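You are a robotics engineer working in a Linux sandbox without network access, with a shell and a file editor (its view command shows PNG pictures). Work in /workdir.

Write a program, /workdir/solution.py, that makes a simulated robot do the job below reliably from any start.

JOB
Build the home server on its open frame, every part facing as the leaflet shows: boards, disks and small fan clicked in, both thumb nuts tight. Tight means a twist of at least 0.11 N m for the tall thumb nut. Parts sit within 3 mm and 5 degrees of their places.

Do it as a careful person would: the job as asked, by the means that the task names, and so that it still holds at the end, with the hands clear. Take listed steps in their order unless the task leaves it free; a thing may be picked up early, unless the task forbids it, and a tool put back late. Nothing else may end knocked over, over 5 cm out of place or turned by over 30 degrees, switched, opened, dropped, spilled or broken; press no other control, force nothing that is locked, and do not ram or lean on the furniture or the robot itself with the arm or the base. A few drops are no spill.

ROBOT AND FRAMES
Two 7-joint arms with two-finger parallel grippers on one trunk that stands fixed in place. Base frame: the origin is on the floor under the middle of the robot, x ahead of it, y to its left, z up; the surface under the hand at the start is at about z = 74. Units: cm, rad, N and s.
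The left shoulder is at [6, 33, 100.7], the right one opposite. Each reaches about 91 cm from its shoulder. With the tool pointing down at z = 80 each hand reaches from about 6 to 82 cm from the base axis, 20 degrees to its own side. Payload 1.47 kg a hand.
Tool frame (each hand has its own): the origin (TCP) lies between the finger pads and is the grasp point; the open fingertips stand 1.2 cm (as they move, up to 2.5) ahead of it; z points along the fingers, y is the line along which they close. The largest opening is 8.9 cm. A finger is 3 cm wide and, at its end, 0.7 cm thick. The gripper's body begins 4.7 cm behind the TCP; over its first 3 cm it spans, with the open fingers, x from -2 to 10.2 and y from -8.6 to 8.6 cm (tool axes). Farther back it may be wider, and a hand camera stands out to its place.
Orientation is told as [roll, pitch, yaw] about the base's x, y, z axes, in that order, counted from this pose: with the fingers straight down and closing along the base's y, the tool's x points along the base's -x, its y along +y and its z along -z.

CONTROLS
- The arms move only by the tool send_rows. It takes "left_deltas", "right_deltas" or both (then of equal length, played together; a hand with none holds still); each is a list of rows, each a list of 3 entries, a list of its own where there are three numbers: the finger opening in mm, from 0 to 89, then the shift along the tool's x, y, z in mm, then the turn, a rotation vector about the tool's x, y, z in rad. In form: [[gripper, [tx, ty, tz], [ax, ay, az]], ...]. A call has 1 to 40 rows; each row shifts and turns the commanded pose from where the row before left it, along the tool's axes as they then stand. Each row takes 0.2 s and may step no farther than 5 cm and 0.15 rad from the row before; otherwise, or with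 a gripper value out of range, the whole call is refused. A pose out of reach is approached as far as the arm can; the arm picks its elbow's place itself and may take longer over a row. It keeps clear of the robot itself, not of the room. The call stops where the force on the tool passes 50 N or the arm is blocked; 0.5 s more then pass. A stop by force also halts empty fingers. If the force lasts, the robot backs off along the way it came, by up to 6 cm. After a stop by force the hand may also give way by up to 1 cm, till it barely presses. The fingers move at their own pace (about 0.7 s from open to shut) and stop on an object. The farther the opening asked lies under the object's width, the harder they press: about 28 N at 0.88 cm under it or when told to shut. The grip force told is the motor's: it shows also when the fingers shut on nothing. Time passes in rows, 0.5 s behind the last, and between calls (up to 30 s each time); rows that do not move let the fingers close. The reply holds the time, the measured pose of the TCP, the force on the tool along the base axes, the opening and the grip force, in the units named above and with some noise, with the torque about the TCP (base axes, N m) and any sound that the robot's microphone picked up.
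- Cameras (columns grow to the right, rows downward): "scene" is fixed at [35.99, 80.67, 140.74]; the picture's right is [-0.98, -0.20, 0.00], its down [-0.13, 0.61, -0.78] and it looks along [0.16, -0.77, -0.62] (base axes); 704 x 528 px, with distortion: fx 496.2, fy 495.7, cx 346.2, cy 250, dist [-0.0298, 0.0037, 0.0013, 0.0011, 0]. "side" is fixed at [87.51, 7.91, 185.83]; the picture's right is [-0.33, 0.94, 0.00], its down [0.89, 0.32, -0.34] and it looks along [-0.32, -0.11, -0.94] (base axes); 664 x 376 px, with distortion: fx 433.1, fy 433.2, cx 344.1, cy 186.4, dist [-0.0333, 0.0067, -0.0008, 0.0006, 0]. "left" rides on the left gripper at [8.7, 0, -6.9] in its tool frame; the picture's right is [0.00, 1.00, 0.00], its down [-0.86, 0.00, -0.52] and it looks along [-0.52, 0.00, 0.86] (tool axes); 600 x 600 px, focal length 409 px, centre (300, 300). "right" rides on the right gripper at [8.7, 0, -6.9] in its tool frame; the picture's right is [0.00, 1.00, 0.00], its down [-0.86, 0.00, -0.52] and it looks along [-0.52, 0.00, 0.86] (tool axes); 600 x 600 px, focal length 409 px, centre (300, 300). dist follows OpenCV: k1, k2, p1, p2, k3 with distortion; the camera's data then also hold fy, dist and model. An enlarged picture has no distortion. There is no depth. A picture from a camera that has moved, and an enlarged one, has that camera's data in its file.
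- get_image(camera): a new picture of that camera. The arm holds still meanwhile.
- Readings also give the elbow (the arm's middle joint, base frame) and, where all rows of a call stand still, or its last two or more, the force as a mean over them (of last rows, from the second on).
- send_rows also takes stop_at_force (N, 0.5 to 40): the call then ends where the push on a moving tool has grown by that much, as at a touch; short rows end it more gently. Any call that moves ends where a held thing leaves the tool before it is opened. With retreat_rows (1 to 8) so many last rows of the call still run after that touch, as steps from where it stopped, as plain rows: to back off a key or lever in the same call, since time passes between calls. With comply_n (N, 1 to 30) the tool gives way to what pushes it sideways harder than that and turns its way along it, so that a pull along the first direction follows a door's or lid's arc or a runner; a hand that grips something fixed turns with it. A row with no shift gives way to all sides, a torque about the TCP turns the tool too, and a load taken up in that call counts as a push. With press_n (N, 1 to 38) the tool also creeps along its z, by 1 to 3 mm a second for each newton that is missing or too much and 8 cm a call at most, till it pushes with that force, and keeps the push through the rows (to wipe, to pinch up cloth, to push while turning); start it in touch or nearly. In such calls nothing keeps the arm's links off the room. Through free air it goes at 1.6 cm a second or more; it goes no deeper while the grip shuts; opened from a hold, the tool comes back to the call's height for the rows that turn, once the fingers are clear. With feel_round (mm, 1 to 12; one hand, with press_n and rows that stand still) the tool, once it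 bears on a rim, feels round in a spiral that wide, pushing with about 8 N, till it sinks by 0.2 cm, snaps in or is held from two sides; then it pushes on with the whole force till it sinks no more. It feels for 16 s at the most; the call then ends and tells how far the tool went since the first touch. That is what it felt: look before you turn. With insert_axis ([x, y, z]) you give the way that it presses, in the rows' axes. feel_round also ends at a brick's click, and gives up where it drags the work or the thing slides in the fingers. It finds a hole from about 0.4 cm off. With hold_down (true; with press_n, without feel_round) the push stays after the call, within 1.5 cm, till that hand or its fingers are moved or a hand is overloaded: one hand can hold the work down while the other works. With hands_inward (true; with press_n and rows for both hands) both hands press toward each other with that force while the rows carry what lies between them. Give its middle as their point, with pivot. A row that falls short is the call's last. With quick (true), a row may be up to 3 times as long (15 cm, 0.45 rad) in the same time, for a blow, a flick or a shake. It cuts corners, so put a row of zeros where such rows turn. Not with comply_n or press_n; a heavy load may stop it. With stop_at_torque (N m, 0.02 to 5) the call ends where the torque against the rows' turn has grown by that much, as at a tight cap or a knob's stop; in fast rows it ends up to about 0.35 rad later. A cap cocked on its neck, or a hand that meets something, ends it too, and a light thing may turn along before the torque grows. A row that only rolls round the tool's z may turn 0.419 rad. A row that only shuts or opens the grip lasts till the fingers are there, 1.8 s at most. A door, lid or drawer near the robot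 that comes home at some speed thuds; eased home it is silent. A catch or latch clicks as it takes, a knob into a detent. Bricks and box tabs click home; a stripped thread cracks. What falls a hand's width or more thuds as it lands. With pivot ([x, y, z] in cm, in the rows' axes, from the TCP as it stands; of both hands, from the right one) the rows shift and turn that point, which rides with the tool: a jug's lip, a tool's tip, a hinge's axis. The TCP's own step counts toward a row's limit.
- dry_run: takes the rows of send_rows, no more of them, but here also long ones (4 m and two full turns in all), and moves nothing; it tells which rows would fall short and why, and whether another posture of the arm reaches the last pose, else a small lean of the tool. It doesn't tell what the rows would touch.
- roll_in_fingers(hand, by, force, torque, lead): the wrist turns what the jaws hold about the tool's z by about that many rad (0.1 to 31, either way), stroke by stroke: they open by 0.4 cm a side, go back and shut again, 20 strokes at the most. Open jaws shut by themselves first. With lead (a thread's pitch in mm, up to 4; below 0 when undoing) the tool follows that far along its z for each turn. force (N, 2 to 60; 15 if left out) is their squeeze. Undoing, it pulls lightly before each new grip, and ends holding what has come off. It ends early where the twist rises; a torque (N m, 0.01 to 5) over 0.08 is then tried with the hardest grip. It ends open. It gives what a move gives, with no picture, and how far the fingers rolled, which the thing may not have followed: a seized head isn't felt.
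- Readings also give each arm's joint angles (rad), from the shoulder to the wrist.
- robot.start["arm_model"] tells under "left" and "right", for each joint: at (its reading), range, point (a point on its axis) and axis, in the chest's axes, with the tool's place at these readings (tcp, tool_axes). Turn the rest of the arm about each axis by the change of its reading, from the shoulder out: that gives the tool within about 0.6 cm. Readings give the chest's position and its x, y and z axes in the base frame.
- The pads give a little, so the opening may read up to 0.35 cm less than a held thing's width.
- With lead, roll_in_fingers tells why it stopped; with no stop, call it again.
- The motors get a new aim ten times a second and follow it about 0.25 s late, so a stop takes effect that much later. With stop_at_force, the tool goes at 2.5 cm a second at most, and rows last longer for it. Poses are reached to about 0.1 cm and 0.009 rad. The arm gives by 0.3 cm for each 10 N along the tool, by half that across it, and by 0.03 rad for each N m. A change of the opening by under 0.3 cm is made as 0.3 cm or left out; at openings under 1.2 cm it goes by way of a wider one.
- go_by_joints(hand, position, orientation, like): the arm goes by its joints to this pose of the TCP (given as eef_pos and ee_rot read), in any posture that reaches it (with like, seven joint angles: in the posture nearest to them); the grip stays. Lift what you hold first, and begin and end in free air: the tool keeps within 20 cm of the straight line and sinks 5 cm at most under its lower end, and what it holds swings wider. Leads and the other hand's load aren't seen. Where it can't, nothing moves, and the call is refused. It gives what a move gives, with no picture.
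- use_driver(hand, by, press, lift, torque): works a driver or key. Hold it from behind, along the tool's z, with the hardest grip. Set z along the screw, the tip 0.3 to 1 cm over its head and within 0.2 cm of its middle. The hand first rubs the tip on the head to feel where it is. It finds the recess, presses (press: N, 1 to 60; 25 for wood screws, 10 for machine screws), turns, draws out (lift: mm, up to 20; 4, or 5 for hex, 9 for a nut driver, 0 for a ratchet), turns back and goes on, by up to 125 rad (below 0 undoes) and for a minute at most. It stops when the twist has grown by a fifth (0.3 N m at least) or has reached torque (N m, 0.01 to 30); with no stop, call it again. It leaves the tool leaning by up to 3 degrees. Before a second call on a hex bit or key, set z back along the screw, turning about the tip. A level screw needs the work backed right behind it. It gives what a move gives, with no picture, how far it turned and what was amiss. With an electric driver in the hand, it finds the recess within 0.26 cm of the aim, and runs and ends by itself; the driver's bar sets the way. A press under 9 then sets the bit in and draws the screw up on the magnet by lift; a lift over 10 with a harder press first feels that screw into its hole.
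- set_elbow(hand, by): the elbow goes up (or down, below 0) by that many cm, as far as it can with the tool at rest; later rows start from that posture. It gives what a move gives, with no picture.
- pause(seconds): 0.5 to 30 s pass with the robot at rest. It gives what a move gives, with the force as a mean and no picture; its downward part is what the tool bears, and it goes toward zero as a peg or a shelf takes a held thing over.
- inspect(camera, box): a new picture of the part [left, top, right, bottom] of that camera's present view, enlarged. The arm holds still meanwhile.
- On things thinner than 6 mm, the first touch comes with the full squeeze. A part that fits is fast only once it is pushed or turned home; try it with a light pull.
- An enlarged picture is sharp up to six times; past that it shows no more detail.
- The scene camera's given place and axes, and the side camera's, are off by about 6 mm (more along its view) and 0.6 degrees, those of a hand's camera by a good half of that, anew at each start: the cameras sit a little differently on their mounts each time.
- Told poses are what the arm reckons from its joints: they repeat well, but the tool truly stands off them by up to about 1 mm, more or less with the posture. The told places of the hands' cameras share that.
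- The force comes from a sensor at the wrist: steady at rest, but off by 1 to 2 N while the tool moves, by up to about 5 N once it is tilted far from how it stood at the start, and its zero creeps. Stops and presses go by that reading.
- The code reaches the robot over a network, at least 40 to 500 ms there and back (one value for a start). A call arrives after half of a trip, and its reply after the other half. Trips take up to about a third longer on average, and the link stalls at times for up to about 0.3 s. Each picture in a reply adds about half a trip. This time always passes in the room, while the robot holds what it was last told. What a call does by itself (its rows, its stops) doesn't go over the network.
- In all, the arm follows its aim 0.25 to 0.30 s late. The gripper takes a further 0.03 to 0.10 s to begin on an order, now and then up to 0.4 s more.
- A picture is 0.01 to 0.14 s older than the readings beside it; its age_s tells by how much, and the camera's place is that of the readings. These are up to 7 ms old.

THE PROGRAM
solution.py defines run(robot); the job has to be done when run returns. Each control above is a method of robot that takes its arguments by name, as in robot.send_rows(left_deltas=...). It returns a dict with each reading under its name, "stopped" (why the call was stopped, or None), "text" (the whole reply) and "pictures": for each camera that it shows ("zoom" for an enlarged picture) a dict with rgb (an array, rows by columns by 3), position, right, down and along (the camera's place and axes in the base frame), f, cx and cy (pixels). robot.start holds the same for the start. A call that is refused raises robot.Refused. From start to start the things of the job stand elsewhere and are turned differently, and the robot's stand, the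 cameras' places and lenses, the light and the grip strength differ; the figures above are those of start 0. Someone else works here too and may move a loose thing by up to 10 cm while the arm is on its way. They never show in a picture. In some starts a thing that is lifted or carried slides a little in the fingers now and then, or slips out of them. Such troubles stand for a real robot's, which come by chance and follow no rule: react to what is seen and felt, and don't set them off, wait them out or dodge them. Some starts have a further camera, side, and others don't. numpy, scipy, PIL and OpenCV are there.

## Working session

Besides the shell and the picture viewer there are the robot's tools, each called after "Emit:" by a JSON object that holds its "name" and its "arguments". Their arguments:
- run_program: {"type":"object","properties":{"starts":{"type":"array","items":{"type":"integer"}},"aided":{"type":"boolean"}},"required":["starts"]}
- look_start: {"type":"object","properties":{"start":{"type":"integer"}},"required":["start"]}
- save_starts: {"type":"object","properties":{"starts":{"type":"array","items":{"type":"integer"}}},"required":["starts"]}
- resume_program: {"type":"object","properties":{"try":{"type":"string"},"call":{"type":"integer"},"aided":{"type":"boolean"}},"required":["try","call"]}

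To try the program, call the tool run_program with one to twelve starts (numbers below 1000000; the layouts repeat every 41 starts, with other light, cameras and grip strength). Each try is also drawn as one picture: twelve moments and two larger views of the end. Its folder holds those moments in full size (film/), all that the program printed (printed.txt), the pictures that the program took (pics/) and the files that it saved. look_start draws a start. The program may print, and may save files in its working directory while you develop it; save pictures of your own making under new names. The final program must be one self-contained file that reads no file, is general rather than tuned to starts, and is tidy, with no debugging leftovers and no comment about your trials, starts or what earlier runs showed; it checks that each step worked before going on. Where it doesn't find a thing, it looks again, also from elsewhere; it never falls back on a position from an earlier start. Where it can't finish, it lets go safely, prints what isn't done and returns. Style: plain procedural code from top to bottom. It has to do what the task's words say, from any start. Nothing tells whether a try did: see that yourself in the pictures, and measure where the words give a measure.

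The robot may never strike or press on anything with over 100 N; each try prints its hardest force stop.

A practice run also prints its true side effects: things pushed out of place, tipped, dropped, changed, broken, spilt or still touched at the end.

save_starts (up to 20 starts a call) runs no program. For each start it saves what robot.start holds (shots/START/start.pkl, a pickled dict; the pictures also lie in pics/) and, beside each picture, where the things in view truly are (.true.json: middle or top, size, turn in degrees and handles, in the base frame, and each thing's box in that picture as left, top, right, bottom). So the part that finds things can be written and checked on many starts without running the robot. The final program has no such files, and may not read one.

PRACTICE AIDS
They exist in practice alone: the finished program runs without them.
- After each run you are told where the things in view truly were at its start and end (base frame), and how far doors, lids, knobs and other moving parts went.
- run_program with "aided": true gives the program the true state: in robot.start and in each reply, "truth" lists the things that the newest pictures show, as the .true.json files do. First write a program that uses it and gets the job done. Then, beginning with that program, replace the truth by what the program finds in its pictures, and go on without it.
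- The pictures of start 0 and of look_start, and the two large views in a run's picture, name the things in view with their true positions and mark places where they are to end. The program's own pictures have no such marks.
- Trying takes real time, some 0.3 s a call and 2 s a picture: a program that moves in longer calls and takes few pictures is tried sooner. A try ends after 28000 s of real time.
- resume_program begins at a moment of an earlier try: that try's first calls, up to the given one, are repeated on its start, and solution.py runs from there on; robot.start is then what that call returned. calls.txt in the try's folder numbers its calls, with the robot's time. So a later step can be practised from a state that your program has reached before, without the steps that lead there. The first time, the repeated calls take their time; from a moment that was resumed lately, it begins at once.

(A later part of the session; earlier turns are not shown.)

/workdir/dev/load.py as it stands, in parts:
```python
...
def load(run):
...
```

Emit:
{"name": "run_program", "arguments": {"starts": [123,124,125,126,127,128,129,130,131,132,133,134]}}

```text
start 123: the program ran to its end; ended at 1620 s after 657 calls; force stops 0; side effects: none; picture: runs/030_start123/film.png
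truly, at the start (base frame, cm): open computer frame middle [60.1, -3.7, 75.7], turned -96.0 degrees; processor middle [44.5, 24.9, 75.3], turned -73.0 degrees; copper cooler middle [46.0, 41.1, 75.8], turned -18.0 degrees; large case fan middle [59.1, -41.2, 78.0], turned -99.0 degrees; large case fan middle [55.7, -30.5, 78.0], turned -93.0 degrees; power supply middle [78.6, -30.5, 78.1], turned -126.0 degrees; motherboard middle [62.9, 25.5, 77.0], turned -92.0 degrees; small orange fan middle [35.0, 34.8, 74.7], turned -29.0 degrees; tall thumb nut middle [36.3, 21.6, 74.8], turned -79.0 degrees; tall thumb nut middle [42.6, 2.4, 74.8], turned -57.0 degrees; red memory stick middle [44.7, -25.2, 76.3], turned -89.0 degrees; blue disk middle [44.9, -37.8, 78.1], turned -89.0 degrees; red memory stick middle [44.8, -29.4, 76.3], turned -89.0 degrees; blue disk middle [45.0, -42.0, 78.1], turned -89.0 degrees; network card middle [54.8, -55.8, 74.7], turned -150.0 degrees; pink foam pad middle [56.6, 24.6, 74.7], turned -88.0 degrees
truly, at the end (base frame, cm): open computer frame middle [60.1, -3.7, 75.7], turned -96.0 degrees; processor middle [60.8, 2.0, 76.5], turned -96.0 degrees; copper cooler middle [60.8, 2.0, 78.6], turned 84.0 degrees; large case fan middle [70.5, 5.2, 78.8], turned 84.0 degrees; large case fan middle [69.4, -4.7, 78.8], turned -118.0 degrees; power supply middle [56.1, -17.1, 78.9], turned -96.0 degrees; motherboard middle [58.5, 1.5, 77.3], turned -96.0 degrees; small orange fan middle [60.8, 2.0, 80.7], turned 174.0 degrees; tall thumb nut middle [65.0, 1.6, 79.6], turned -170.0 degrees; tall thumb nut middle [56.5, 2.5, 79.6], turned -106.0 degrees; red memory stick middle [58.9, -5.7, 77.6], turned 84.0 degrees; blue disk middle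 [57.0, -9.4, 78.3], turned 84.0 degrees; red memory stick middle [59.2, -3.3, 77.6], turned -96.0 degrees; blue disk middle [56.7, -12.2, 78.3], turned 83.0 degrees; network card middle [52.1, 3.8, 79.2], turned -96.0 degrees
Mishap: the large fan slipped out of the fingers.
The server is built.

start 124: the program ran to its end; ended at 1373 s after 643 calls; force stops 0; side effects: none; picture: runs/030_start124/film.png
truly, at the start (base frame, cm): open computer frame middle [58.2, 9.2, 75.7], turned -92.0 degrees; processor middle [52.2, 34.0, 75.3], turned -97.0 degrees; copper cooler middle [52.0, 56.1, 75.8], turned 90.0 degrees; large case fan middle [60.2, -23.3, 78.0], turned -78.0 degrees; large case fan middle [73.5, -23.8, 78.0], turned -115.0 degrees; power supply middle [68.2, -13.3, 78.1], turned -95.0 degrees; motherboard middle [65.9, 39.7, 77.1], turned -80.0 degrees; small orange fan middle [41.9, 54.7, 74.7], turned -66.0 degrees; tall thumb nut middle [40.4, -7.0, 74.8], turned -150.0 degrees; tall thumb nut middle [42.4, 45.6, 74.8], turned -152.0 degrees; red memory stick middle [46.4, -15.1, 76.3], turned -83.0 degrees; blue disk middle [47.8, -27.5, 78.1], turned -83.0 degrees; red memory stick middle [46.8, -19.2, 76.3], turned -83.0 degrees; blue disk middle [48.3, -31.7, 78.1], turned -83.0 degrees; network card middle [71.1, -39.3, 74.7], turned 137.0 degrees; slotted parts holder middle [47.3, -23.4, 75.2], turned -83.0 degrees
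truly, at the end (base frame, cm): open computer frame middle [58.2, 9.2, 75.7], turned -92.0 degrees; processor middle [58.3, 15.0, 76.5], turned -92.0 degrees; copper cooler middle [58.4, 15.0, 78.6], turned -92.0 degrees; large case fan middle [67.8, 19.0, 78.8], turned -92.0 degrees; large case fan middle [67.5, 9.0, 78.8], turned -92.0 degrees; power supply middle [55.3, -4.5, 78.9], turned -92.0 degrees; motherboard middle [56.1, 14.3, 77.3], turned -92.0 degrees; small orange fan middle [58.4, 15.0, 80.7], turned -2.0 degrees; tall thumb nut middle [54.0, 15.1, 79.6], turned 47.0 degrees; tall thumb nut middle [62.6, 14.9, 79.6], turned -103.0 degrees; red memory stick middle [57.2, 9.6, 77.6], turned 88.0 degrees; blue disk middle [55.5, 3.3, 78.3], turned -92.0 degrees; red memory stick middle [57.1, 7.2, 77.6], turned -92.0 degrees; blue disk middle [55.4, 0.5, 78.3], turned 89.0 degrees; network card middle [49.6, 16.0, 79.2], turned -92.0 degrees
Mishap: the fingers did not shut properly on the small fan.
The server is built.

start 125: the program ran to its end; ended at 1440 s after 706 calls; force stops 0; side effects: none; picture: runs/030_start125/film.png
truly, at the start (base frame, cm): open computer frame middle [66.5, -5.0, 75.7], turned -90.0 degrees; processor middle [47.1, 14.1, 75.3], turned -86.0 degrees; copper cooler middle [48.6, 27.4, 75.8], turned -98.0 degrees; large case fan middle [70.3, -39.6, 78.0], turned -96.0 degrees; large case fan middle [80.8, -41.4, 78.0], turned -99.0 degrees; power supply middle [76.8, -31.2, 78.1], turned -90.0 degrees; motherboard middle [61.7, 42.5, 75.7], turned 100.0 degrees; small orange fan middle [46.3, 42.0, 74.7], turned 17.0 degrees; tall thumb nut middle [52.5, 19.6, 74.8], turned 148.0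 degrees; tall thumb nut middle [48.2, -7.2, 74.8], turned -23.0 degrees; red memory stick middle [55.0, -25.7, 76.3], turned -84.0 degrees; blue disk middle [56.2, -38.2, 78.1], turned -84.0 degrees; red memory stick middle [55.4, -29.9, 76.3], turned -84.0 degrees; blue disk middle [56.7, -42.4, 78.1], turned -84.0 degrees; network card middle [72.0, -54.5, 74.7], turned 107.0 degrees; pink foam pad middle [68.5, 25.0, 74.7], turned -90.0 degrees
truly, at the end (base frame, cm): open computer frame middle [63.4, -3.8, 75.7], turned -90.0 degrees; processor middle [63.4, 1.9, 76.5], turned -90.0 degrees; copper cooler middle [63.4, 1.9, 78.6], turned -90.0 degrees; large case fan middle [72.7, -3.8, 78.8], turned -89.0 degrees; large case fan middle [72.7, 6.1, 78.8], turned -90.0 degrees; power supply middle [60.9, -17.6, 78.9], turned -90.0 degrees; motherboard middle [61.2, 1.2, 77.3], turned -90.0 degrees; small orange fan middle [63.3, 1.9, 80.8], turned -90.0 degrees; tall thumb nut middle [67.7, 2.0, 79.6], turned 82.0 degrees; tall thumb nut middle [59.1, 2.0, 79.6], turned -90.0 degrees; red memory stick middle [62.4, -5.9, 77.6], turned -90.0 degrees; blue disk middle [60.9, -9.8, 78.3], turned -90.0 degrees; red memory stick middle [62.4, -3.5, 77.6], turned -90.0 degrees; blue disk middle [60.9, -12.6, 78.3], turned -90.0 degrees; network card middle [54.6, 2.7, 79.2], turned -90.0 degrees
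Mishap: the fingers did not shut properly on the nut.
The server is built.

start 126: the program ran to its end; ended at 1246 s after 589 calls; force stops 0; side effects: none; picture: runs/030_start126/film.png
truly, at the start (base frame, cm): open computer frame middle [51.4, 9.5, 75.7], turned -95.0 degrees; processor middle [38.7, 38.5, 75.3], turned -75.0 degrees; copper cooler middle [30.2, 42.1, 75.8], turned 161.0 degrees; large case fan middle [53.7, -26.5, 78.0], turned -94.0 degrees; large case fan middle [67.6, -22.2, 78.0], turned -114.0 degrees; power supply middle [71.2, 3.8, 78.1], turned 28.0 degrees; motherboard middle [55.7, 52.1, 76.9], turned -18.0 degrees; small orange fan middle [39.1, 45.9, 74.7], turned 88.0 degrees; tall thumb nut middle [35.2, 14.4, 74.8], turned -34.0 degrees; tall thumb nut middle [50.8, 34.6, 74.8], turned 91.0 degrees; red memory stick middle [38.0, -12.5, 76.3], turned -85.0 degrees; blue disk middle [39.0, -25.0, 78.1], turned -85.0 degrees; red memory stick middle [38.3, -16.6, 76.3], turned -85.0 degrees; blue disk middle [39.4, -29.1, 78.1], turned -85.0 degrees; network card middle [51.4, -39.2, 74.7], turned -175.0 degrees; pink foam pad middle [55.2, 44.3, 74.7], turned -93.0 degrees
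truly, at the end (base frame, cm): open computer frame middle [51.4, 9.6, 75.7], turned -95.0 degrees; processor middle [51.9, 15.3, 76.5], turned -95.0 degrees; copper cooler middle [51.8, 15.3, 78.6], turned 86.0 degrees; large case fan middle [60.7, 8.9, 78.8], turned -95.0 degrees; large case fan middle [61.5, 18.8, 78.8], turned -95.0 degrees; power supply middle [47.8, -4.0, 78.9], turned -95.0 degrees; motherboard middle [49.6, 14.7, 77.3], turned -94.0 degrees; small orange fan middle [51.8, 15.3, 80.7], turned 86.0 degrees; tall thumb nut middle [47.6, 15.7, 79.6], turned -105.0 degrees; tall thumb nut middle [56.2, 15.0, 79.6], turned -104.0 degrees; red memory stick middle [50.5, 9.9, 77.6], turned -95.0 degrees; blue disk middle [48.5, 3.8, 78.3], turned 86.0 degrees; red memory stick middle [50.3, 7.5, 77.6], turned 86.0 degrees; blue disk middle [48.2, 1.0, 78.3], turned -94.0 degrees; network card middle [43.2, 16.8, 79.2], turned -94.0 degrees; black foam pad middle [38.7, 38.5, 74.5], turned -75.0 degrees
The server is built.

start 127: the program ran to its end; ended at 1389 s after 649 calls; force stops 0; side effects: none; picture: runs/030_start127/film.png
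truly, at the start (base frame, cm): open computer frame middle [69.4, 14.0, 75.7], turned -97.0 degrees; processor middle [47.3, 36.2, 75.3], turned -91.0 degrees; copper cooler middle [49.8, 48.6, 75.8], turned -97.0 degrees; large case fan middle [63.1, -20.1, 78.0], turned -119.0 degrees; large case fan middle [78.6, -21.6, 78.0], turned -70.0 degrees; power supply middle [87.7, -16.7, 78.1], turned 13.0 degrees; motherboard middle [71.6, 55.2, 76.5], turned 24.0 degrees; small orange fan middle [55.3, 63.9, 74.7], turned 128.0 degrees; tall thumb nut middle [43.5, 17.1, 74.8], turned -37.0 degrees; tall thumb nut middle [52.0, 55.6, 74.8], turned -138.0 degrees; red memory stick middle [50.5, -8.9, 76.3], turned -91.0 degrees; blue disk middle [50.2, -21.5, 78.1], turned -91.0 degrees; red memory stick middle [50.4, -13.1, 76.3], turned -91.0 degrees; blue disk middle [50.1, -25.7, 78.1], turned -91.0 degrees; network card middle [48.8, 5.7, 74.7], turned 96.0 degrees; slotted parts holder middle [50.3, -17.3, 75.2], turned -91.0 degrees
truly, at the end (base frame, cm): open computer frame middle [69.4, 14.0, 75.7], turned -97.0 degrees; processor middle [70.2, 19.7, 76.5], turned -97.0 degrees; copper cooler middle [70.2, 19.8, 78.6], turned 83.0 degrees; large case fan middle [78.6, 12.9, 78.8], turned -97.0 degrees; large case fan middle [79.9, 22.8, 78.8], turned -97.0 degrees; power supply middle [65.1, 0.6, 78.9], turned -97.0 degrees; motherboard middle [67.9, 19.3, 77.3], turned -97.0 degrees; small orange fan middle [70.2, 19.8, 80.7], turned -7.0 degrees; tall thumb nut middle [65.9, 20.3, 79.6], turned -103.0 degrees; tall thumb nut middle [74.4, 19.2, 79.6], turned -137.0 degrees; red memory stick middle [68.4, 14.4, 77.6], turned -97.0 degrees; blue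 disk middle [66.2, 8.4, 78.3], turned 83.0 degrees; red memory stick middle [68.1, 12.1, 77.6], turned 83.0 degrees; blue disk middle [65.8, 5.6, 78.3], turned 83.0 degrees; network card middle [61.5, 21.7, 79.2], turned -97.0 degrees
Mishap: the fingers did not shut properly on the cooler.
The server is built.

start 128: the program ran to its end; ended at 1561 s after 752 calls; force stops 0; side effects: none; picture: runs/030_start128/film.png
truly, at the start (base frame, cm): open computer frame middle [50.8, 4.0, 75.7], turned -90.0 degrees; processor middle [32.6, 18.0, 75.3], turned -113.0 degrees; copper cooler middle [36.4, 36.4, 75.8], turned -94.0 degrees; large case fan middle [50.0, -26.0, 78.0], turned -72.0 degrees; large case fan middle [67.2, -25.5, 78.0], turned -117.0 degrees; power supply middle [72.0, -7.9, 78.1], turned 163.0 degrees; motherboard middle [55.8, 42.7, 77.1], turned 133.0 degrees; small orange fan middle [39.3, 51.4, 74.7], turned 7.0 degrees; tall thumb nut middle [36.6, 1.9, 74.8], turned 179.0 degrees; tall thumb nut middle [33.5, 9.3, 74.8], turned -175.0 degrees; red memory stick middle [35.7, -17.1, 76.3], turned -88.0 degrees; blue disk middle [36.2, -29.6, 78.1], turned -88.0 degrees; red memory stick middle [35.9, -21.3, 76.3], turned -88.0 degrees; blue disk middle [36.4, -33.8, 78.1], turned -88.0 degrees; network card middle [56.2, -40.0, 74.7], turned 70.0 degrees; pink foam pad middle [53.2, 36.7, 74.7], turned -86.0 degrees
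truly, at the end (base frame, cm): open computer frame middle [50.8, 4.0, 75.7], turned -90.0 degrees; processor middle [50.8, 9.7, 76.5], turned -90.0 degrees; copper cooler middle [50.9, 9.7, 78.6], turned -90.0 degrees; large case fan middle [60.1, 4.0, 78.8], turned 90.0 degrees; large case fan middle [60.1, 14.0, 78.8], turned -90.0 degrees; power supply middle [48.2, -9.8, 78.9], turned -90.0 degrees; motherboard middle [48.6, 9.0, 77.3], turned -90.0 degrees; small orange fan middle [50.9, 9.7, 80.7], turned 0.0 degrees; tall thumb nut middle [46.5, 9.8, 79.6], turned -105.0 degrees; tall thumb nut middle [55.1, 9.8, 79.6], turned 6.0 degrees; red memory stick middle [49.8, 1.9, 77.6], turned -90.0 degrees; blue disk middle [48.3, -2.0, 78.3], turned -90.0 degrees; red memory stick middle [49.8, 4.3, 77.6], turned 90.0 degrees; blue disk middle [48.3, -4.8, 78.3], turned -90.0 degrees; network card middle [42.0, 10.6, 79.2], turned -90.0 degrees; slotted parts holder middle [36.0, -25.5, 75.2], turned -88.0 degrees
Mishap: the nut slipped out of the fingers.
Mishap: the nut slipped out of the fingers.
Mishap: the fingers touched something on their way to the nut.
The server is built.

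start 129: the program ran to its end; ended at 1329 s after 636 calls; force stops 0; side effects: none; picture: runs/030_start129/film.png
truly, at the start (base frame, cm): open computer frame middle [58.8, 11.0, 75.7], turned -89.0 degrees; processor middle [40.7, 26.3, 75.3], turned -124.0 degrees; copper cooler middle [42.6, 43.9, 75.8], turned -90.0 degrees; large case fan middle [55.4, -23.2, 78.0], turned -73.0 degrees; large case fan middle [76.9, -16.8, 78.0], turned -86.0 degrees; power supply middle [59.0, -12.0, 78.1], turned -100.0 degrees; motherboard middle [61.1, 54.0, 76.7], turned 125.0 degrees; small orange fan middle [41.2, 55.3, 74.7], turned -151.0 degrees; tall thumb nut middle [34.3, 36.6, 74.8], turned -179.0 degrees; tall thumb nut middle [44.1, 36.8, 74.8], turned -113.0 degrees; red memory stick middle [40.9, -11.9, 76.3], turned -88.0 degrees; blue disk middle [41.4, -24.5, 78.1], turned -88.0 degrees; red memory stick middle [41.1, -16.1, 76.3], turned -88.0 degrees; blue disk middle [41.6, -28.7, 78.1], turned -88.0 degrees; network card middle [39.0, -38.1, 74.7], turned 173.0 degrees; pink foam pad middle [59.4, 43.7, 74.7], turned -80.0 degrees
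truly, at the end (base frame, cm): open computer frame middle [58.8, 11.0, 75.7], turned -89.0 degrees; processor middle [58.7, 16.8, 76.5], turned -89.0 degrees; copper cooler middle [58.8, 16.9, 78.6], turned -89.0 degrees; large case fan middle [68.1, 11.1, 78.8], turned -89.0 degrees; large case fan middle [67.9, 21.2, 78.8], turned 91.0 degrees; power supply middle [56.5, -2.8, 78.9], turned -89.0 degrees; motherboard middle [56.5, 15.9, 77.3], turned -89.0 degrees; small orange fan middle [58.8, 16.9, 80.7], turned -179.0 degrees; tall thumb nut middle [54.4, 16.7, 79.6], turned -11.0 degrees; tall thumb nut middle [63.0, 16.9, 79.6], turned -100.0 degrees; red memory stick middle [57.8, 11.3, 77.6], turned 91.0 degrees; blue disk middle [56.4, 4.9, 78.3], turned 91.0 degrees; red memory stick middle [57.8, 8.9, 77.6], turned 91.0 degrees; blue disk middle [56.4, 2.1, 78.3], turned 91.0 degrees; network card middle [49.9, 17.4, 79.2], turned -89.0 degrees; black foam pad middle [40.7, 26.3, 74.5], turned -124.0 degrees
Mishap: the fingers did not shut properly on the card.
The server is built.

start 130: the program ran to its end; ended at 1239 s after 573 calls; force stops 0; side effects: none; picture: runs/030_start130/film.png
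truly, at the start (base frame, cm): open computer frame middle [51.5, 5.0, 75.7], turned -90.0 degrees; processor middle [30.5, 27.3, 75.3], turned -74.0 degrees; copper cooler middle [40.1, 34.9, 75.8], turned -89.0 degrees; large case fan middle [53.9, -29.7, 78.0], turned -75.0 degrees; large case fan middle [70.1, -19.4, 78.0], turned -56.0 degrees; power supply middle [70.1, -5.7, 78.1], turned -152.0 degrees; motherboard middle [57.9, 33.2, 77.1], turned 97.0 degrees; small orange fan middle [41.7, 45.4, 74.7], turned 92.0 degrees; tall thumb nut middle [38.8, 53.3, 74.8], turned 135.0 degrees; tall thumb nut middle [35.2, 15.6, 74.8], turned 13.0 degrees; red memory stick middle [38.5, -19.1, 76.3], turned -95.0 degrees; blue disk middle [37.4, -31.7, 78.1], turned -95.0 degrees; red memory stick middle [38.2, -23.3, 76.3], turned -95.0 degrees; blue disk middle [37.1, -35.8, 78.1], turned -95.0 degrees; network card middle [54.8, -18.6, 74.7], turned 58.0 degrees; slotted parts holder middle [37.8, -27.5, 75.2], turned -95.0 degrees
truly, at the end (base frame, cm): open computer frame middle [51.5, 5.0, 75.7], turned -90.0 degrees; processor middle [51.5, 10.8, 76.5], turned -90.0 degrees; copper cooler middle [51.5, 10.8, 78.6], turned -90.0 degrees; large case fan middle [60.8, 5.0, 78.8], turned 90.0 degrees; large case fan middle [60.8, 15.0, 78.8], turned 90.0 degrees; power supply middle [48.9, -8.8, 78.9], turned -90.0 degrees; motherboard middle [49.3, 10.0, 77.3], turned -90.0 degrees; small orange fan middle [51.5, 10.8, 80.7], turned 90.0 degrees; tall thumb nut middle [55.8, 10.8, 79.6], turned -96.0 degrees; tall thumb nut middle [47.2, 10.8, 79.6], turned -102.0 degrees; red memory stick middle [50.5, 2.9, 77.6], turned 90.0 degrees; blue disk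 middle [49.0, -1.0, 78.3], turned -90.0 degrees; red memory stick middle [50.5, 5.3, 77.6], turned 90.0 degrees; blue disk middle [49.0, -3.8, 78.3], turned -90.0 degrees; network card middle [42.7, 11.6, 79.2], turned -90.0 degrees; black foam pad middle [30.5, 27.3, 74.5], turned -73.0 degrees
The server is built.

start 131: the program ran to its end; ended at 1262 s after 619 calls; force stops 0; side effects: none; picture: runs/030_start131/film.png
truly, at the start (base frame, cm): open computer frame middle [60.1, 17.5, 75.7], turned 96.0 degrees; processor middle [37.9, 36.6, 75.3], turned -72.0 degrees; copper cooler middle [36.2, 46.3, 75.8], turned -125.0 degrees; large case fan middle [61.9, -8.8, 78.0], turned -105.0 degrees; large case fan middle [73.2, -13.1, 78.0], turned -69.0 degrees; power supply middle [42.3, 12.5, 78.1], turned 178.0 degrees; motherboard middle [59.1, 51.6, 77.1], turned 120.0 degrees; small orange fan middle [40.4, 28.9, 74.7], turned -42.0 degrees; tall thumb nut middle [37.4, -4.5, 74.8], turned 26.0 degrees; tall thumb nut middle [40.0, 58.2, 74.8], turned -58.0 degrees; red memory stick middle [45.0, -12.0, 76.3], turned -101.0 degrees; blue disk middle [42.6, -24.4, 78.1], turned -101.0 degrees; red memory stick middle [44.2, -16.2, 76.3], turned -101.0 degrees; blue disk middle [41.8, -28.5, 78.1], turned -101.0 degrees; network card middle [51.0, -25.3, 75.2], turned -114.0 degrees; pink foam pad middle [54.9, 44.9, 74.7], turned -114.0 degrees
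truly, at the end (base frame, cm): open computer frame middle [60.1, 17.5, 75.7], turned 96.0 degrees; processor middle [60.7, 11.8, 76.5], turned 96.0 degrees; copper cooler middle [60.8, 11.8, 78.6], turned -84.0 degrees; large case fan middle [51.9, 6.6, 78.8], turned -84.0 degrees; large case fan middle [50.8, 16.6, 78.8], turned 97.0 degrees; power supply middle [61.0, 31.5, 78.9], turned 96.0 degrees; motherboard middle [62.8, 12.8, 77.3], turned 96.0 degrees; small orange fan middle [60.8, 11.8, 80.7], turned 6.0 degrees; tall thumb nut middle [65.0, 12.2, 79.6], turned 86.0 degrees; tall thumb nut middle [56.4, 11.3, 79.6], turned -92.0 degrees; red memory stick middle [61.1, 17.3, 77.6], turned -84.0 degrees; blue disk middle [61.9, 23.8, 78.3], turned 96.0 degrees; red memory stick middle [60.8, 19.7, 77.6], turned -83.0 degrees; blue disk middle [61.6, 26.5, 78.3], turned 96.0 degrees; network card middle [69.5, 12.0, 79.2], turned 96.0 degrees; black foam pad middle [37.9, 36.6, 74.5], turned -72.0 degrees
The server is built.

start 132: the program ran to its end; ended at 1236 s after 620 calls; force stops 0; side effects: none; picture: runs/030_start132/film.png
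truly, at the start (base frame, cm): open computer frame middle [61.5, 5.0, 75.7], turned -90.0 degrees; processor middle [43.3, 31.6, 75.3], turned -113.0 degrees; copper cooler middle [41.2, 13.2, 75.8], turned -1.0 degrees; large case fan middle [61.0, -29.6, 78.0], turned -86.0 degrees; large case fan middle [80.1, -16.8, 78.0], turned -71.0 degrees; power supply middle [67.7, -21.3, 78.1], turned -90.0 degrees; motherboard middle [60.4, 43.0, 77.1], turned 89.0 degrees; small orange fan middle [44.9, 46.6, 74.7], turned -170.0 degrees; tall thumb nut middle [41.7, 3.1, 74.8], turned -29.0 degrees; tall thumb nut middle [64.1, 27.7, 74.8], turned 51.0 degrees; red memory stick middle [48.2, -15.6, 76.3], turned -91.0 degrees; blue disk middle [47.9, -28.2, 78.1], turned -91.0 degrees; red memory stick middle [48.1, -19.8, 76.3], turned -91.0 degrees; blue disk middle [47.8, -32.4, 78.1], turned -91.0 degrees; network card middle [71.9, -30.7, 74.7], turned 40.0 degrees; slotted parts holder middle [48.0, -24.0, 75.2], turned -91.0 degrees
truly, at the end (base frame, cm): open computer frame middle [61.5, 5.0, 75.7], turned -90.0 degrees; processor middle [61.5, 10.7, 76.5], turned -90.0 degrees; copper cooler middle [61.5, 10.8, 78.6], turned -91.0 degrees; large case fan middle [70.8, 4.9, 78.8], turned -90.0 degrees; large case fan middle [70.8, 15.0, 78.8], turned -90.0 degrees; power supply middle [58.9, -8.8, 78.9], turned -90.0 degrees; motherboard middle [59.3, 10.0, 77.3], turned -90.0 degrees; small orange fan middle [61.5, 10.8, 80.7], turned 0.0 degrees; tall thumb nut middle [65.8, 10.8, 79.6], turned -101.0 degrees; tall thumb nut middle [57.2, 10.8, 79.6], turned -104.0 degrees; red memory stick middle [60.5, 5.3, 77.6], turned 90.0 degrees; blue disk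 middle [59.0, -1.0, 78.3], turned 90.0 degrees; red memory stick middle [60.5, 2.9, 77.6], turned 90.0 degrees; blue disk middle [59.0, -3.8, 78.3], turned 90.0 degrees; network card middle [52.7, 11.5, 79.2], turned -90.0 degrees; black foam pad middle [43.3, 31.6, 74.5], turned -114.0 degrees
The server is built.

start 133: the program ran to its end; ended at 2542 s after 1210 calls; force stops 0; side effects: none; picture: runs/030_start133/film.png
truly, at the start (base frame, cm): open computer frame middle [69.6, 7.2, 75.7], turned -85.0 degrees; processor middle [47.5, 22.3, 75.3], turned -98.0 degrees; copper cooler middle [50.4, 35.6, 75.8], turned -80.0 degrees; large case fan middle [69.3, -33.6, 78.0], turned -116.0 degrees; large case fan middle [88.8, -15.6, 78.0], turned -89.0 degrees; power supply middle [91.8, -31.3, 78.1], turned -172.0 degrees; motherboard middle [73.1, 48.3, 75.7], turned 87.0 degrees; small orange fan middle [46.3, 46.6, 74.7], turned -106.0 degrees; tall thumb nut middle [45.6, 5.6, 74.8], turned -91.0 degrees; tall thumb nut middle [50.3, -9.2, 74.8], turned -29.0 degrees; red memory stick middle [52.5, -16.4, 76.3], turned -96.0 degrees; blue disk middle [51.2, -28.9, 78.1], turned -96.0 degrees; red memory stick middle [52.1, -20.6, 76.3], turned -96.0 degrees; blue disk middle [50.8, -33.1, 78.1], turned -96.0 degrees; network card middle [76.2, -14.2, 74.7], turned 179.0 degrees; slotted parts holder middle [51.7, -24.7, 75.2], turned -96.0 degrees
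truly, at the end (base frame, cm): open computer frame middle [68.5, 7.6, 75.7], turned -85.0 degrees; processor middle [68.0, 13.3, 76.5], turned -85.0 degrees; copper cooler middle [68.0, 13.3, 78.6], turned -85.0 degrees; large case fan middle [77.8, 8.4, 78.8], turned 95.0 degrees; large case fan middle [76.9, 18.3, 78.8], turned 95.0 degrees; power supply middle [67.3, -6.4, 78.9], turned -85.0 degrees; motherboard middle [65.9, 12.4, 77.3], turned -85.0 degrees; small orange fan middle [68.0, 13.3, 80.7], turned 96.0 degrees; tall thumb nut middle [63.7, 13.0, 79.6], turned -96.0 degrees; tall thumb nut middle [72.3, 13.7, 79.6], turned -132.0 degrees; red memory stick middle [67.5, 7.8, 77.6], turned -85.0 degrees; blue disk middle [66.5, 1.4, 78.3], turned 95.0 degrees; red memory stick middle [67.7, 5.4, 77.6], turned -85.0 degrees; blue disk middle [66.8, -1.4, 78.3], turned -85.0 degrees; network card middle [59.1, 13.3, 79.2], turned -85.0 degrees
Mishap: the fingers did not shut properly on the nut.
Mishap: the card slipped out of the fingers.
Mishap: the disk slipped out of the fingers.
Mishap: there was no way to take hold of the disk.
Mishap: the disk slipped out of the fingers.
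Mishap: the disk slipped out of the fingers.
Mishap: the disk slipped out of the fingers.
The server is built.

start 134: the program ran to its end; ended at 1271 s after 642 calls; force stops 0; side effects: none; picture: runs/030_start134/film.png
truly, at the start (base frame, cm): open computer frame middle [53.0, 12.2, 75.7], turned -93.0 degrees; processor middle [34.3, 39.4, 75.3], turned -91.0 degrees; copper cooler middle [39.6, 46.3, 75.8], turned -83.0 degrees; large case fan middle [52.5, -17.3, 78.0], turned -114.0 degrees; large case fan middle [63.6, -22.9, 78.0], turned -106.0 degrees; power supply middle [77.2, -9.0, 78.1], turned -86.0 degrees; motherboard middle [38.8, 63.9, 75.7], turned 67.0 degrees; small orange fan middle [32.9, 28.2, 74.7], turned 168.0 degrees; tall thumb nut middle [34.9, 16.2, 74.8], turned 146.0 degrees; tall thumb nut middle [46.1, 33.0, 74.8], turned 79.0 degrees; red memory stick middle [35.6, -10.2, 76.3], turned -82.0 degrees; blue disk middle [37.3, -22.7, 78.1], turned -82.0 degrees; red memory stick middle [36.2, -14.4, 76.3], turned -82.0 degrees; blue disk middle [37.9, -26.8, 78.1], turned -82.0 degrees; network card middle [34.8, 2.5, 74.7], turned -62.0 degrees; slotted parts holder middle [36.7, -18.5, 75.2], turned -82.0 degrees
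truly, at the end (base frame, cm): open computer frame middle [52.9, 12.2, 75.7], turned -93.0 degrees; processor middle [53.3, 18.0, 76.5], turned -94.0 degrees; copper cooler middle [53.2, 17.9, 78.6], turned -93.0 degrees; large case fan middle [62.8, 21.6, 78.8], turned 87.0 degrees; large case fan middle [62.2, 11.7, 78.8], turned 87.0 degrees; power supply middle [49.7, -1.4, 78.9], turned -93.0 degrees; motherboard middle [51.0, 17.3, 77.3], turned -93.0 degrees; small orange fan middle [53.2, 17.9, 80.7], turned 177.0 degrees; tall thumb nut middle [49.0, 18.2, 79.6], turned -105.0 degrees; tall thumb nut middle [57.6, 17.7, 79.6], turned -107.0 degrees; red memory stick middle [52.0, 12.5, 77.6], turned 87.0 degrees; blue disk middle [50.1, 6.3, 78.3], turned 87.0 degrees; red memory stick middle [51.8, 10.1, 77.6], turned -93.0 degrees; blue disk middle [49.9, 3.5, 78.3], turned 87.0 degrees; network card middle [44.5, 19.2, 79.2], turned -93.0 degrees; black foam pad middle [34.3, 39.4, 74.5], turned -91.0 degrees
Mishap: the board slipped out of the fingers.
The server is built.
```

```bash
cd /workdir && cmp solution.py /tmp/solution_028.py && echo same
grep -n "large fan" src/*.py | cut -c1-190; grep -n -A14 "^def variants" src/*.py | cut -c1-170; grep -n -A12 "^def look_alikes" src/*.py | cut -c1-170; ls runs/030_start123/pics/*zoom.png | tail -22 | xargs -n1 basename | tr '\n' ' '
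```

```text
same
src/20_models.py:149:    'large fan': shape(box('black', 4.0, 1.25, (0, 8.0)) + box('unknown', 2.9, 1.251, (1.1, 6.9)), 0.2),
src/20_models.py:157:SYMMETRY = {'memory': 2, 'cooler': 2, 'small fan': 4, 'disk': 2, 'large fan': 2, 'nut': 12}
src/60_grips.py:25:    'large fan': [((-4.0, 4.0), (-1.25, 1.25), (0, 8.0), 'y', 2.6, 45, 0),
src/70_seats.py:20:         ('large fan', [(-10.0, 9.3, PLATE), (0.0, 9.3, PLATE)], 2.6, 0.3, None)]
src/80_survey.py:13:STOCK = ['board', 'holder', 'memory', 'memory', 'disk', 'disk', 'power supply', 'large fan', 'large fan', 'cooler',
src/60_grips.py:43:def variants(kind):
src/60_grips.py-44-    """The turns about its upright axis that leave a part as it was."""
src/60_grips.py-45-    count = SYMMETRY.get(kind, 1)
src/60_grips.py-46-    return [turn(0, 0, 2 * np.pi * k / count) for k in range(count)]
src/60_grips.py-47-
src/60_grips.py-48-
src/60_grips.py-49-def tool_at_tip(tip, closing, down, lean, opening):
src/60_grips.py-50-    """The tool pose whose fingers lean about their closing axis and reach down as far as 'tip'."""
src/60_grips.py-51-    side = np.cross(closing, down)
src/60_grips.py-52-    along = np.cos(lean) * down + np.sin(lean) * side
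src/60_grips.py-53-    aside = np.clip(lean / 0.78, -1, 1) * np.cos(lean) * side - abs(np.sin(lean)) * down
src/60_grips.py-54-    return pose(tip + FINGER_HALF * aside - fingertip(opening) * along,
src/60_grips.py-55-                np.column_stack([np.cross(closing, along), closing, along]))
src/60_grips.py-56-
src/60_grips.py-57-
src/35_search.py:191:def look_alikes(item, T):
src/35_search.py-192-    """The poses in which a thing fills about the same box as at T."""
src/35_search.py-193-    half, middle = item['shape']['half'], item['shape']['middle']
src/35_search.py-194-    return [T @ shift(*middle) @ pose(axes=R) @ shift(*-middle) for R in Rotation.create_group('O').as_matrix()
src/35_search.py-195-            if np.abs(np.abs(R) @ half - half).max() < 0.3]
577_zoom.png 578_zoom.png 583_zoom.png 585_zoom.png 590_zoom.png 597_zoom.png 598_zoom.png 600_zoom.png 601_zoom.png 607_zoom.png 609_zoom.png 613_zoom.png 673_zoom.png 677_zoom.png 684_zoom.png 688_zoom.png 690_zoom.png 703_zoom.png 704_zoom.png 706_zoom.png 707_zoom.png 713_zoom.png 
```

```bash
cd /workdir && P=runs/030_start123/pics; python3 dev/mm.py chk123 3 430 $P/607_zoom.png $P/609_zoom.png $P/673_zoom.png $P/688_zoom.png $P/707_zoom.png $P/713_zoom.png; sed -n 22,30p src/60_grips.py | cut -c1-150; grep -n -B1 -A3 "^RESTS\|^UPRIGHT\|^ALL_SIDES" src/65_planning.py | cut -c1-170 | head -16
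```

```text
             ((-0.35, 0.35), (-5.0, 5.0), (0, 7.0), 'z', 0.6, 15, 1)],
    'power supply': [((-2.0, 2.0), (-7.5, 7.5), (0, 8.15), 'x', 3.4, 60, 0),
                     ((-2.0, 2.0), (-7.5, 7.5), (0, 8.15), 'z', 3.0, 45, 1)],
    'large fan': [((-4.0, 4.0), (-1.25, 1.25), (0, 8.0), 'y', 2.6, 45, 0),
                  ((-4.0, 4.0), (-1.25, 1.25), (0, 8.0), 'xz', 2.6, 45, 0.2)],
    'frame': [((x, x + 1.1), (7.7, 10.9), (PLATE, 3.4), 'xy', 1.8, 45, 0) for x in (-14.35, -6.75, -4.35, 3.25)]
    + [((11.4, 16.2), (y, y + 1.5), (PLATE, 2.4), 'x', 1.2, 45, 0) for y in (-10.4, 3.9)],
}
# For the parts that may tip into a grip: x and z of the top that is gripped, half its width, how deep the farther
7-ON_LEFT, ON_RIGHT, UPSIDE_DOWN = turn(0, -np.pi / 2, 0), turn(0, np.pi / 2, 0), turn(np.pi, 0, 0)
8:ALL_SIDES = [UPRIGHT, ON_FACE, ON_BACK, ON_LEFT, ON_RIGHT, UPSIDE_DOWN]
9-
10-# How a part stands on the table so that the next grip can take it to its seat, and how else it may rest.
11-STANDS = {'card': [ON_LEFT], 'memory': [], 'disk': []}
12:RESTS = {'card': [ON_FACE, ON_BACK], 'memory': [ON_LEFT, ON_RIGHT], 'disk': [ON_LEFT, ON_RIGHT], 'board': [UPRIGHT],
13-         'nut': [UPRIGHT, ON_FACE], 'processor': [UPRIGHT, UPSIDE_DOWN], 'small fan': [UPRIGHT, UPSIDE_DOWN]}
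14-
15-# A way is a cost and its legs. A leg is a hand, its grip and the pose to which it brings the part.
```

View /workdir/view/chk123.png

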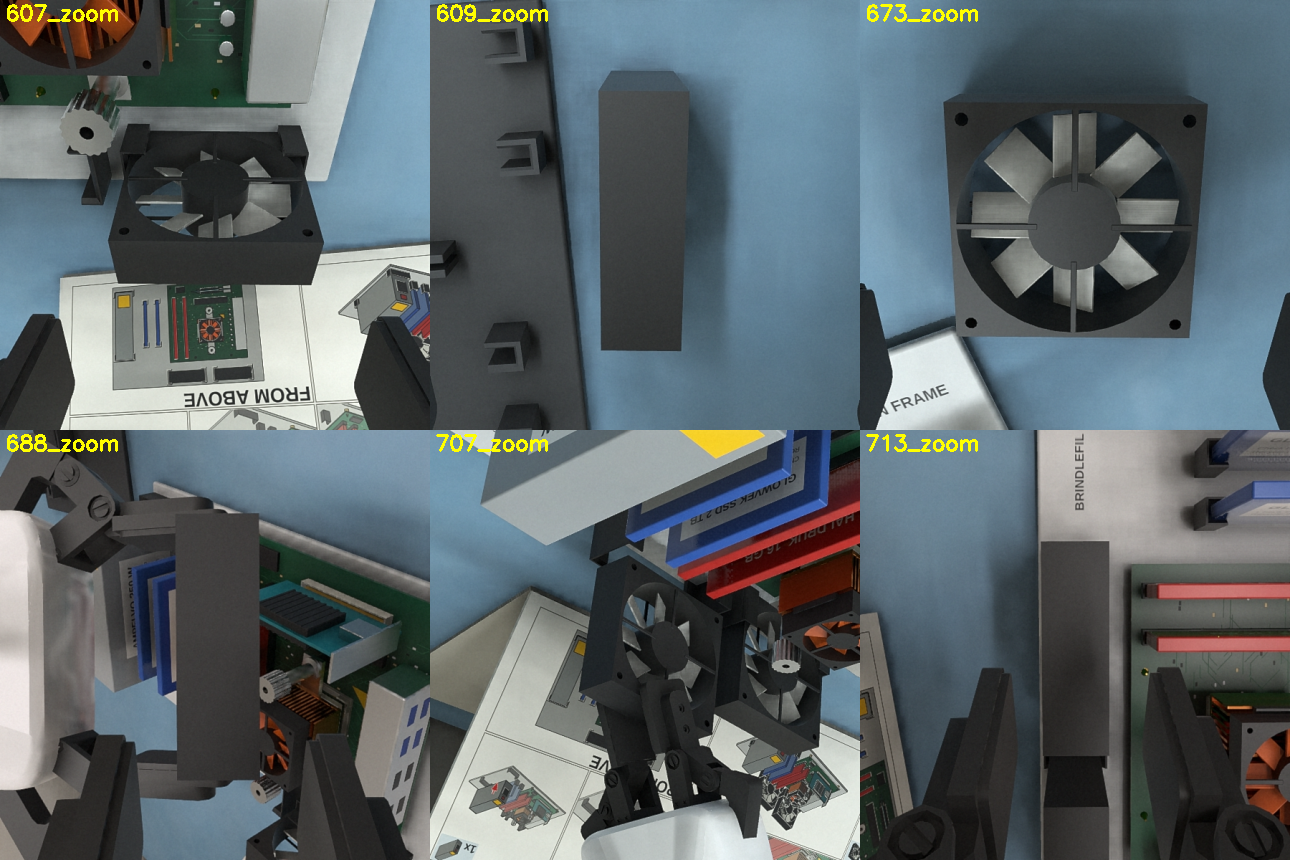

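```bash
cd /workdir && sed -n 150,190p src/35_search.py; sed -n 62,205p src/80_survey.py | grep -v "#D$"; grep -n "'small fan': shape\|'disk': shape" -A2 src/20_models.py | cut -c1-170
```

```text
    return [settled(item, about @ turn(*spin) @ inverse(about) @ T, things) for spin in np.random.normal(0, angle, (20, 3))]


def agreement(item, views):
    """How well the colours that a thing would show at its pose agree with the views (0 to 1)."""
    sums, counts = np.zeros(len(MATERIALS)), np.zeros(len(MATERIALS))
    for view in views:
        rows, columns, _, material = pixels_of(view, item)
        likeness = view['likeness'][material, rows, columns] * (1 - 0.7 * view['explained'][rows, columns])
        sums += np.bincount(material, likeness, len(MATERIALS))
        counts += np.bincount(material, minlength=len(MATERIALS))
    sums, counts = sums[:UNKNOWN], counts[:UNKNOWN]
    return float(np.sum(sums / (counts + 3) * counts ** 0.3) / max(np.sum(counts ** 0.3), 1))


def resting(kind, R=None, level=TABLE):
    """The pose of a thing that is turned by R and rests on this level, with its middle over the origin."""
    T = np.eye(4) if R is None else R
    points = apply(T, corners(SHAPES[kind]))
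    return shift(*-apply(T, SHAPES[kind]['middle'])[:2], level - points[:, 2].min()) @ T


def is_possible(item, things):
    """Whether a thing at its pose is clear of the table and of the others, within what a fit may be off."""
    slacks = {item['kind']: 0.25, 'leaflet': 3.0}
    usual = np.inf if item['kind'] in ('frame', 'holder') else 0.8
    return corners_of(item)[:, 2].min() > TABLE - 0.7 and all(
        clearance(item['shape'], item['T'], [each])[0] > -slacks.get(each['kind'], usual) for each in things)


def best_match(item, poses, views, things, spread):
    """The score (0 to 1) and the pose of the best fit of a thing, beginning from each of these rough poses."""
    found = [(0.0, item['T'])]
    for T in poses:
        twin = copy_at(item, T)
        share = fit(twin, views, things, spread, reaches=(1.6, 1.0, 0.6, 0.4) if spread[2] > 0.3 else (0.8, 0.5, 0.35))
        if is_possible(twin, things):
            found.append((np.sqrt(share * agreement(twin, views)), twin['T']))
    return max(found, key=lambda each: each[0])


    places = vantages(job, hand, target + unit(toward) * max(np.linalg.norm(toward) - 56, 0), distance)
    poses = sorted(places.values(), key=lambda T: postures(job[hand]['model'], [T])[0][0, 6])
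    return pictures_from(job, hand, poses[1::max(len(poses) // 4, 1)])


def nearer_hand(job, point):
    return min(HANDS, key=lambda hand: np.linalg.norm(job[hand]['model']['points'][0] - point))


def toward_shoulder(job, point):
    """The level way from a point to the nearer shoulder."""
    return (job[nearer_hand(job, point)]['model']['points'][0] - point) * [1, 1, 0]


def table_area(job):
    front, right, left = job['table']
    return np.arange(front - 6, front + 66, CELL), np.arange(right - 3, left + 3, CELL)


def find_table(job, views):
    area = np.arange(10, 115, CELL), np.arange(-90, 100, CELL)
    bare = evidence(views, area, TABLE, 0) > 0.4
    rows, columns = np.flatnonzero(bare.sum(1) > 60), np.flatnonzero(bare.sum(0) > 40)
    if len(rows) and len(columns):
        set_bounds(job, area[0][rows[0]], *area[1][columns[[0, -1]]])


def find_leaflet(job, views):
    """The leaflet's stand is in the arms' way, so it joins the bounds."""
    (rows, columns), foot, spread = table_area(job), thing('leaflet foot'), [2, 2, 0.4, 0.02, 0.02, 0.15]
    rough = guesses(views, (rows[90:], columns[60:-60]), foot, resting('leaflet foot', turn(-0.53, 0, 0), TABLE + 0.5),
                    np.arange(-126, -50, 4))
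    score, T = best_match(foot, [T for _, T in rough], views, job['things'], spread)
    if score > FOUND:
        leaflet = thing('leaflet', T)
        fit(leaflet, views, job['things'], spread, reaches=(2.0, 1.2, 0.7))
        leaflet['shape'] = SHAPES['leaflet stand']
        job['bounds'].append(leaflet)
        job['things'].append(leaflet)


def rough_poses(job, item, views, rests):
    """Where a thing seems to be, if it rests in one of these ways (turn and height of its foot) or in the holder."""
    kind = item['kind']
    rough = sum((guesses(views, table_area(job), item, resting(kind, R, TABLE + foot)) for R, foot in rests), [])
    rough = [T for _, T in sorted(rough, key=lambda guess: -guess[0])[:min(3 + len(rests), 24)]]
    holders = [each for each in job['things'] if each['kind'] == 'holder']
    return rough + [holder['T'] @ T for holder in holders for T in IN_HOLDER.get(kind, [])]


def accept(job, item, views, score, T):
    """Adds a thing to the known ones if the views show it well enough at this pose."""
    if score > FOUND:
        put_at(item, T)
        job['things'] += group_of(item)
        for view in views:
            explain(view, item)


def locate(job, item, views, poses):
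    """Fits a thing from these rough poses. The holder's ends are told apart by what stands in it."""
    score, T = best_match(item, poses, views, job['things'], UNEVEN if item['uneven'] else LEVEL)
    if item['kind'] == 'holder':
        T = max(T, T @ turn(0, 0, np.pi),
                key=lambda way: sum(agreement(thing(kind, way @ slot), views) for kind in THIN for slot in IN_HOLDER[kind]))
    accept(job, item, views, score, T)


def locate_fallen(job, item, views):
    """Searches for a part that may lie on any side, on top of other things, leaning on them or in its seat."""
    kind, things, before = item['kind'], job['things'], item['T']
    rests = LAID_OUT.get(kind, []) + list(itertools.product(RESTS.get(kind, ALL_SIDES), (0, PLATE, 1.8, 3.5, 6.0)))
    slants = itertools.product([turn(0, 0.7, 0), turn(0, 2.4, 0)] if kind in THIN else [], (PLATE, 3.0))
    touching = clearance(item['shape'], before, things + job['bounds'][:1])[0] < 0.2
    poses = [before if touching else settled(item, before, things), job['frame']['T'] @ item['seat']]
    poses += rough_poses(job, item, views, rests + list(slants))
    level = best_match(item, [T for T in poses if np.abs(T[2, :3]).max() > 0.999], views, things, LEVEL)
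    askew = best_match(item, poses, views, things, UNEVEN)
    if max(level[0], askew[0]) < SURE:
        places = [before] + [place @ resting(kind) for place in strange_places(views, table_area(job), things)]
        askew = best_match(item, sum((tumbled(item, T, things, 2.0) for T in places), [askew[1]]), views, things, UNEVEN)
        for angle in (0.6, 0.3):
            askew = best_match(item, [askew[1]] + tumbled(item, askew[1], things, angle), views, things, UNEVEN)
    margin = 0.06 * (difference(level[1], askew[1])[0] < 5)
    item['uneven'] = kind in ('board', 'card') or bool(askew[0] > level[0] + margin)
    alike = [best_match(item, [T], views, things, UNEVEN if item['uneven'] else LEVEL)
             for T in look_alikes(item, (askew if item['uneven'] else level)[1])]
    accept(job, item, views, *max(alike, key=lambda each: each[0] - np.dot(difference(each[1], before), (0.002, 0.008))))


def find_things(job, views, items, suspect=None):
    """Finds these things anew: where they were, else anywhere on the table, else wherever they may have fallen.
    Those that were known and do not show this time are still kept clear of."""
    known = [item for item in without(items, suspect) if among(item, job['things'])]
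    job['things'] = without(job['things'], *sum(map(group_of, items), []))
    for view in views:
        study(view, job['things'])
        discount_room(view, job['table'])
    job['bare'] = evidence(views, table_area(job), TABLE, 0) > 0.3
    for item in known:
        locate(job, item, views, [item['T']])
    for item in without(items, suspect, *job['things']):
        locate(job, item, views, rough_poses(job, item, views, LAID_OUT.get(item['kind'], [(UPRIGHT, 0)])))
    job['things'] += sum(map(group_of, without(known, *job['things'])), [])
    if suspect:
        locate_fallen(job, suspect, views)


def look_again(job, suspect=None, aside=0.0):
    """Surveys the table anew, and looks closely round the place where a suspect part was last."""
    views = survey_views(job, aside)
    if suspect and suspect['T'][2, 3] > TABLE - 10:
        place = np.r_[middle_of(suspect)[:2], TABLE + 2]
        job['things'] = without(job['things'], suspect)
        views += views_round(job, nearer_hand(job, place), place, 30)
    find_things(job, views, [job['frame']] + job['loose'], suspect)


def take_stock(job):
    """Finds the table, the frame and all parts, and calibrates the hand cameras on the frame."""
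    for hand in HANDS:
        ready = pose(job[hand]['model']['points'][0] * [1, 1.15, 1] + [33, 0, 6], TOOL_DOWN) @ turn(0, 0, np.pi)
        swing(job, hand, ready, postures(job[hand]['model'], [ready])[0][0])
    views, frame = [], job['frame']
    for aside in ASIDES:
        if not among(frame, job['things']):
            views += survey_views(job, aside)
            for view in views:
                study(view, [])
            find_table(job, views)
            find_things(job, views, [frame])
    if not among(frame, job['things']):
        raise Trouble('the frame is not to be seen')
    find_leaflet(job, views)
    for hand in HANDS[::-1]:
        own = [view for view in views if view['hand'] == hand]
        calibrate(job, hand, frame, own + views_round(job, hand, middle_of(frame), 24))
    find_things(job, views, job['loose'])
142:    'small fan': shape(box('black', 2.5, 2.5, (0, 1.4)) + mark('copper', 1.6, 1.6, 1.4)
143-                       + mark('black', 0.75, 0.75, 1.401), 0.15),
144-    'card': shape(box('teal', 4.5, 0.08, (0.6, 5.6)) + box('brass', 3.0, 0.1, (0, 0.6))
--
147:    'disk': shape(box('blue', 0.35, 5.0, (0, 7.0), 0.1) + box('white', 0.351, 4.0, (2.8, 6.1), None), 0.2),
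148-    'power supply': shape(box('grey', 2.0, 7.5, (0, 8.15), 0.1) + box('yellow', 1.4, (-6.85, -4.05), (8.15, 8.16)), 0.2),
149-    'large fan': shape(box('black', 4.0, 1.25, (0, 8.0)) + box('unknown', 2.9, 1.251, (1.1, 6.9)), 0.2),
```

```bash
cd /workdir && cmp solution.py /tmp/solution_028.py && echo same; cat dev/x3.py | cut -c1-220; python3 - <<'EOF'
import json,glob
f=sorted(glob.glob('/workdir/shots/0/pics/*scene.true.json'))[0]
d=json.load(open(f)); d=d if isinstance(d,list) else d.get('things',d)
print([x for x in d if 'large' in str(x)][0])
EOF
sed -n 560,575p runs/030_start123/calls.txt | tr '\n' ';'; tail -1 runs/030_start123/calls.txt
```

```text
same
# practice harness: lets parts fall on purpose to exercise the recovery
ATTEMPTS=4
DROP=dict(when=None,skip=0)
_pick_up,_swing,_look_at_seat,_look_again,_keep_views,_hear=pick_up,swing,look_at_seat,look_again,keep_views,hear
TRUTH={}
def hear(job,reply):
    for t in reply.get('truth') or []:
        if isinstance(t,dict): TRUTH[(t['name'],tuple(np.round(t['centre'])))]=t
    return _hear(job,reply)
def look_again(job,*a):
    TRUTH.clear(); return _look_again(job,*a)
def keep_views(job,views,suspect):
    job['truth']=list(TRUTH.values()); _keep_views(job,views,suspect)
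    if suspect:
        word={'board':'motherboard','small fan':'orange','large fan':'case fan'}.get(suspect['kind'],suspect['kind'])
        note('   TRUE',*[(t['centre'],t['yaw'],t['tilt']) for t in TRUTH.values() if word in t['name']])
def drop(job,hand):
    note('DROP',DROP['when'],job[hand]['held']['kind'],middle_of(job[hand]['held'])); DROP['when']=None
    job['robot'].send_rows(**{hand+'_deltas':[[min(10*job[hand]['width']+15,89),[0,0,0],[0,0,0]]]*3})
    play(job,hand,[tool(job,hand)]*4)
def pick_up(job,hand,item,grip):
    _pick_up(job,hand,item,grip); DROP['skip']-=1
    if DROP['when']=='lift' and DROP['skip']<0: drop(job,hand)
def swing(job,hand,goal,like):
    if DROP['when']=='swing' and DROP['skip']<0 and job[hand]['held']:
        q=joints_of(job,hand); q=q+DROP['share']*(like-q)
        _swing(job,hand,forward(job[hand]['model'],q[None])[0][0],q); drop(job,hand)
    return _swing(job,hand,goal,like)
def look_at_seat(job,hand,seat):
    if DROP['when']: drop(job,hand)
    _look_at_seat(job,hand,seat)
NEEDS={'board':('processor','memory','cooler','nut','small fan','card'),'processor':('cooler','nut','small fan'),'cooler':('nut','small fan')}
def run(robot):
    job=resume(robot); failed=[]
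    if job is None:
        job=begin(Spy(robot)); job['steps']=leaflet_steps(); take_stock(job)
        rng=np.random.default_rng(int(abs(job['frame']['T'][0,3])*1e4))
        for k in rng.choice(14,6,replace=False):
            job['steps'][k]['drop']=dict(when=rng.choice(['lift','swing','seat'],p=[.4,.5,.1]),share=rng.uniform(.3,1),skip=int(job['steps'][k]['kind'] in('nut','card') and rng.random()<.5))
    while job['steps']:
        checkpoint(job); step=job['steps'].pop(0); DROP.update(step.get('drop',dict(when=None)))
        try:
            mount(job,step)
            if 'drop' in step: note('RECOVERED',step['kind'])
        except Trouble as e:
            note('FAILED',step['kind']); failed.append(step['kind'])
            try: free_hands(job)
            except Trouble as e: note('TROUBLE',e)
            job['loose']=without(job['loose'],max((each for each in job['loose'] if each['kind']==step['kind']),key=lambda each: among(each,job['things'])))
            job['steps']=[s for s in job['steps'] if s['kind'] not in NEEDS.get(step['kind'],())]
    for h in HANDS: park(job,h)
    print('failed:',failed)
{'name': 'large case fan', 'centre': [59.1, -41.2, 78.0], 'size': [8.0, 8.0, 2.5], 'yaw': -99.0, 'tilt': 90, 'foot_top_z': [74.0, 82.0], 'box': [342, 132, 360, 172]}
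560 1396.2 s send_rows;561 1398.0 s go_by_joints;562 1400.8 s send_rows;563 1405.9 s go_by_joints;564 1407.8 s send_rows;565 1411.1 s go_by_joints;566 1412.7 s pause;567 1413.2 s get_image;568 1415.9 s go_by_joints;569 1417.4 s pause;570 1418.0 s get_image;571 1421.1 s go_by_joints;572 1422.6 s pause;573 1423.0 s get_image;574 1425.5 s go_by_joints;575 1427.0 s pause;657 1619.5 s send_rows
```

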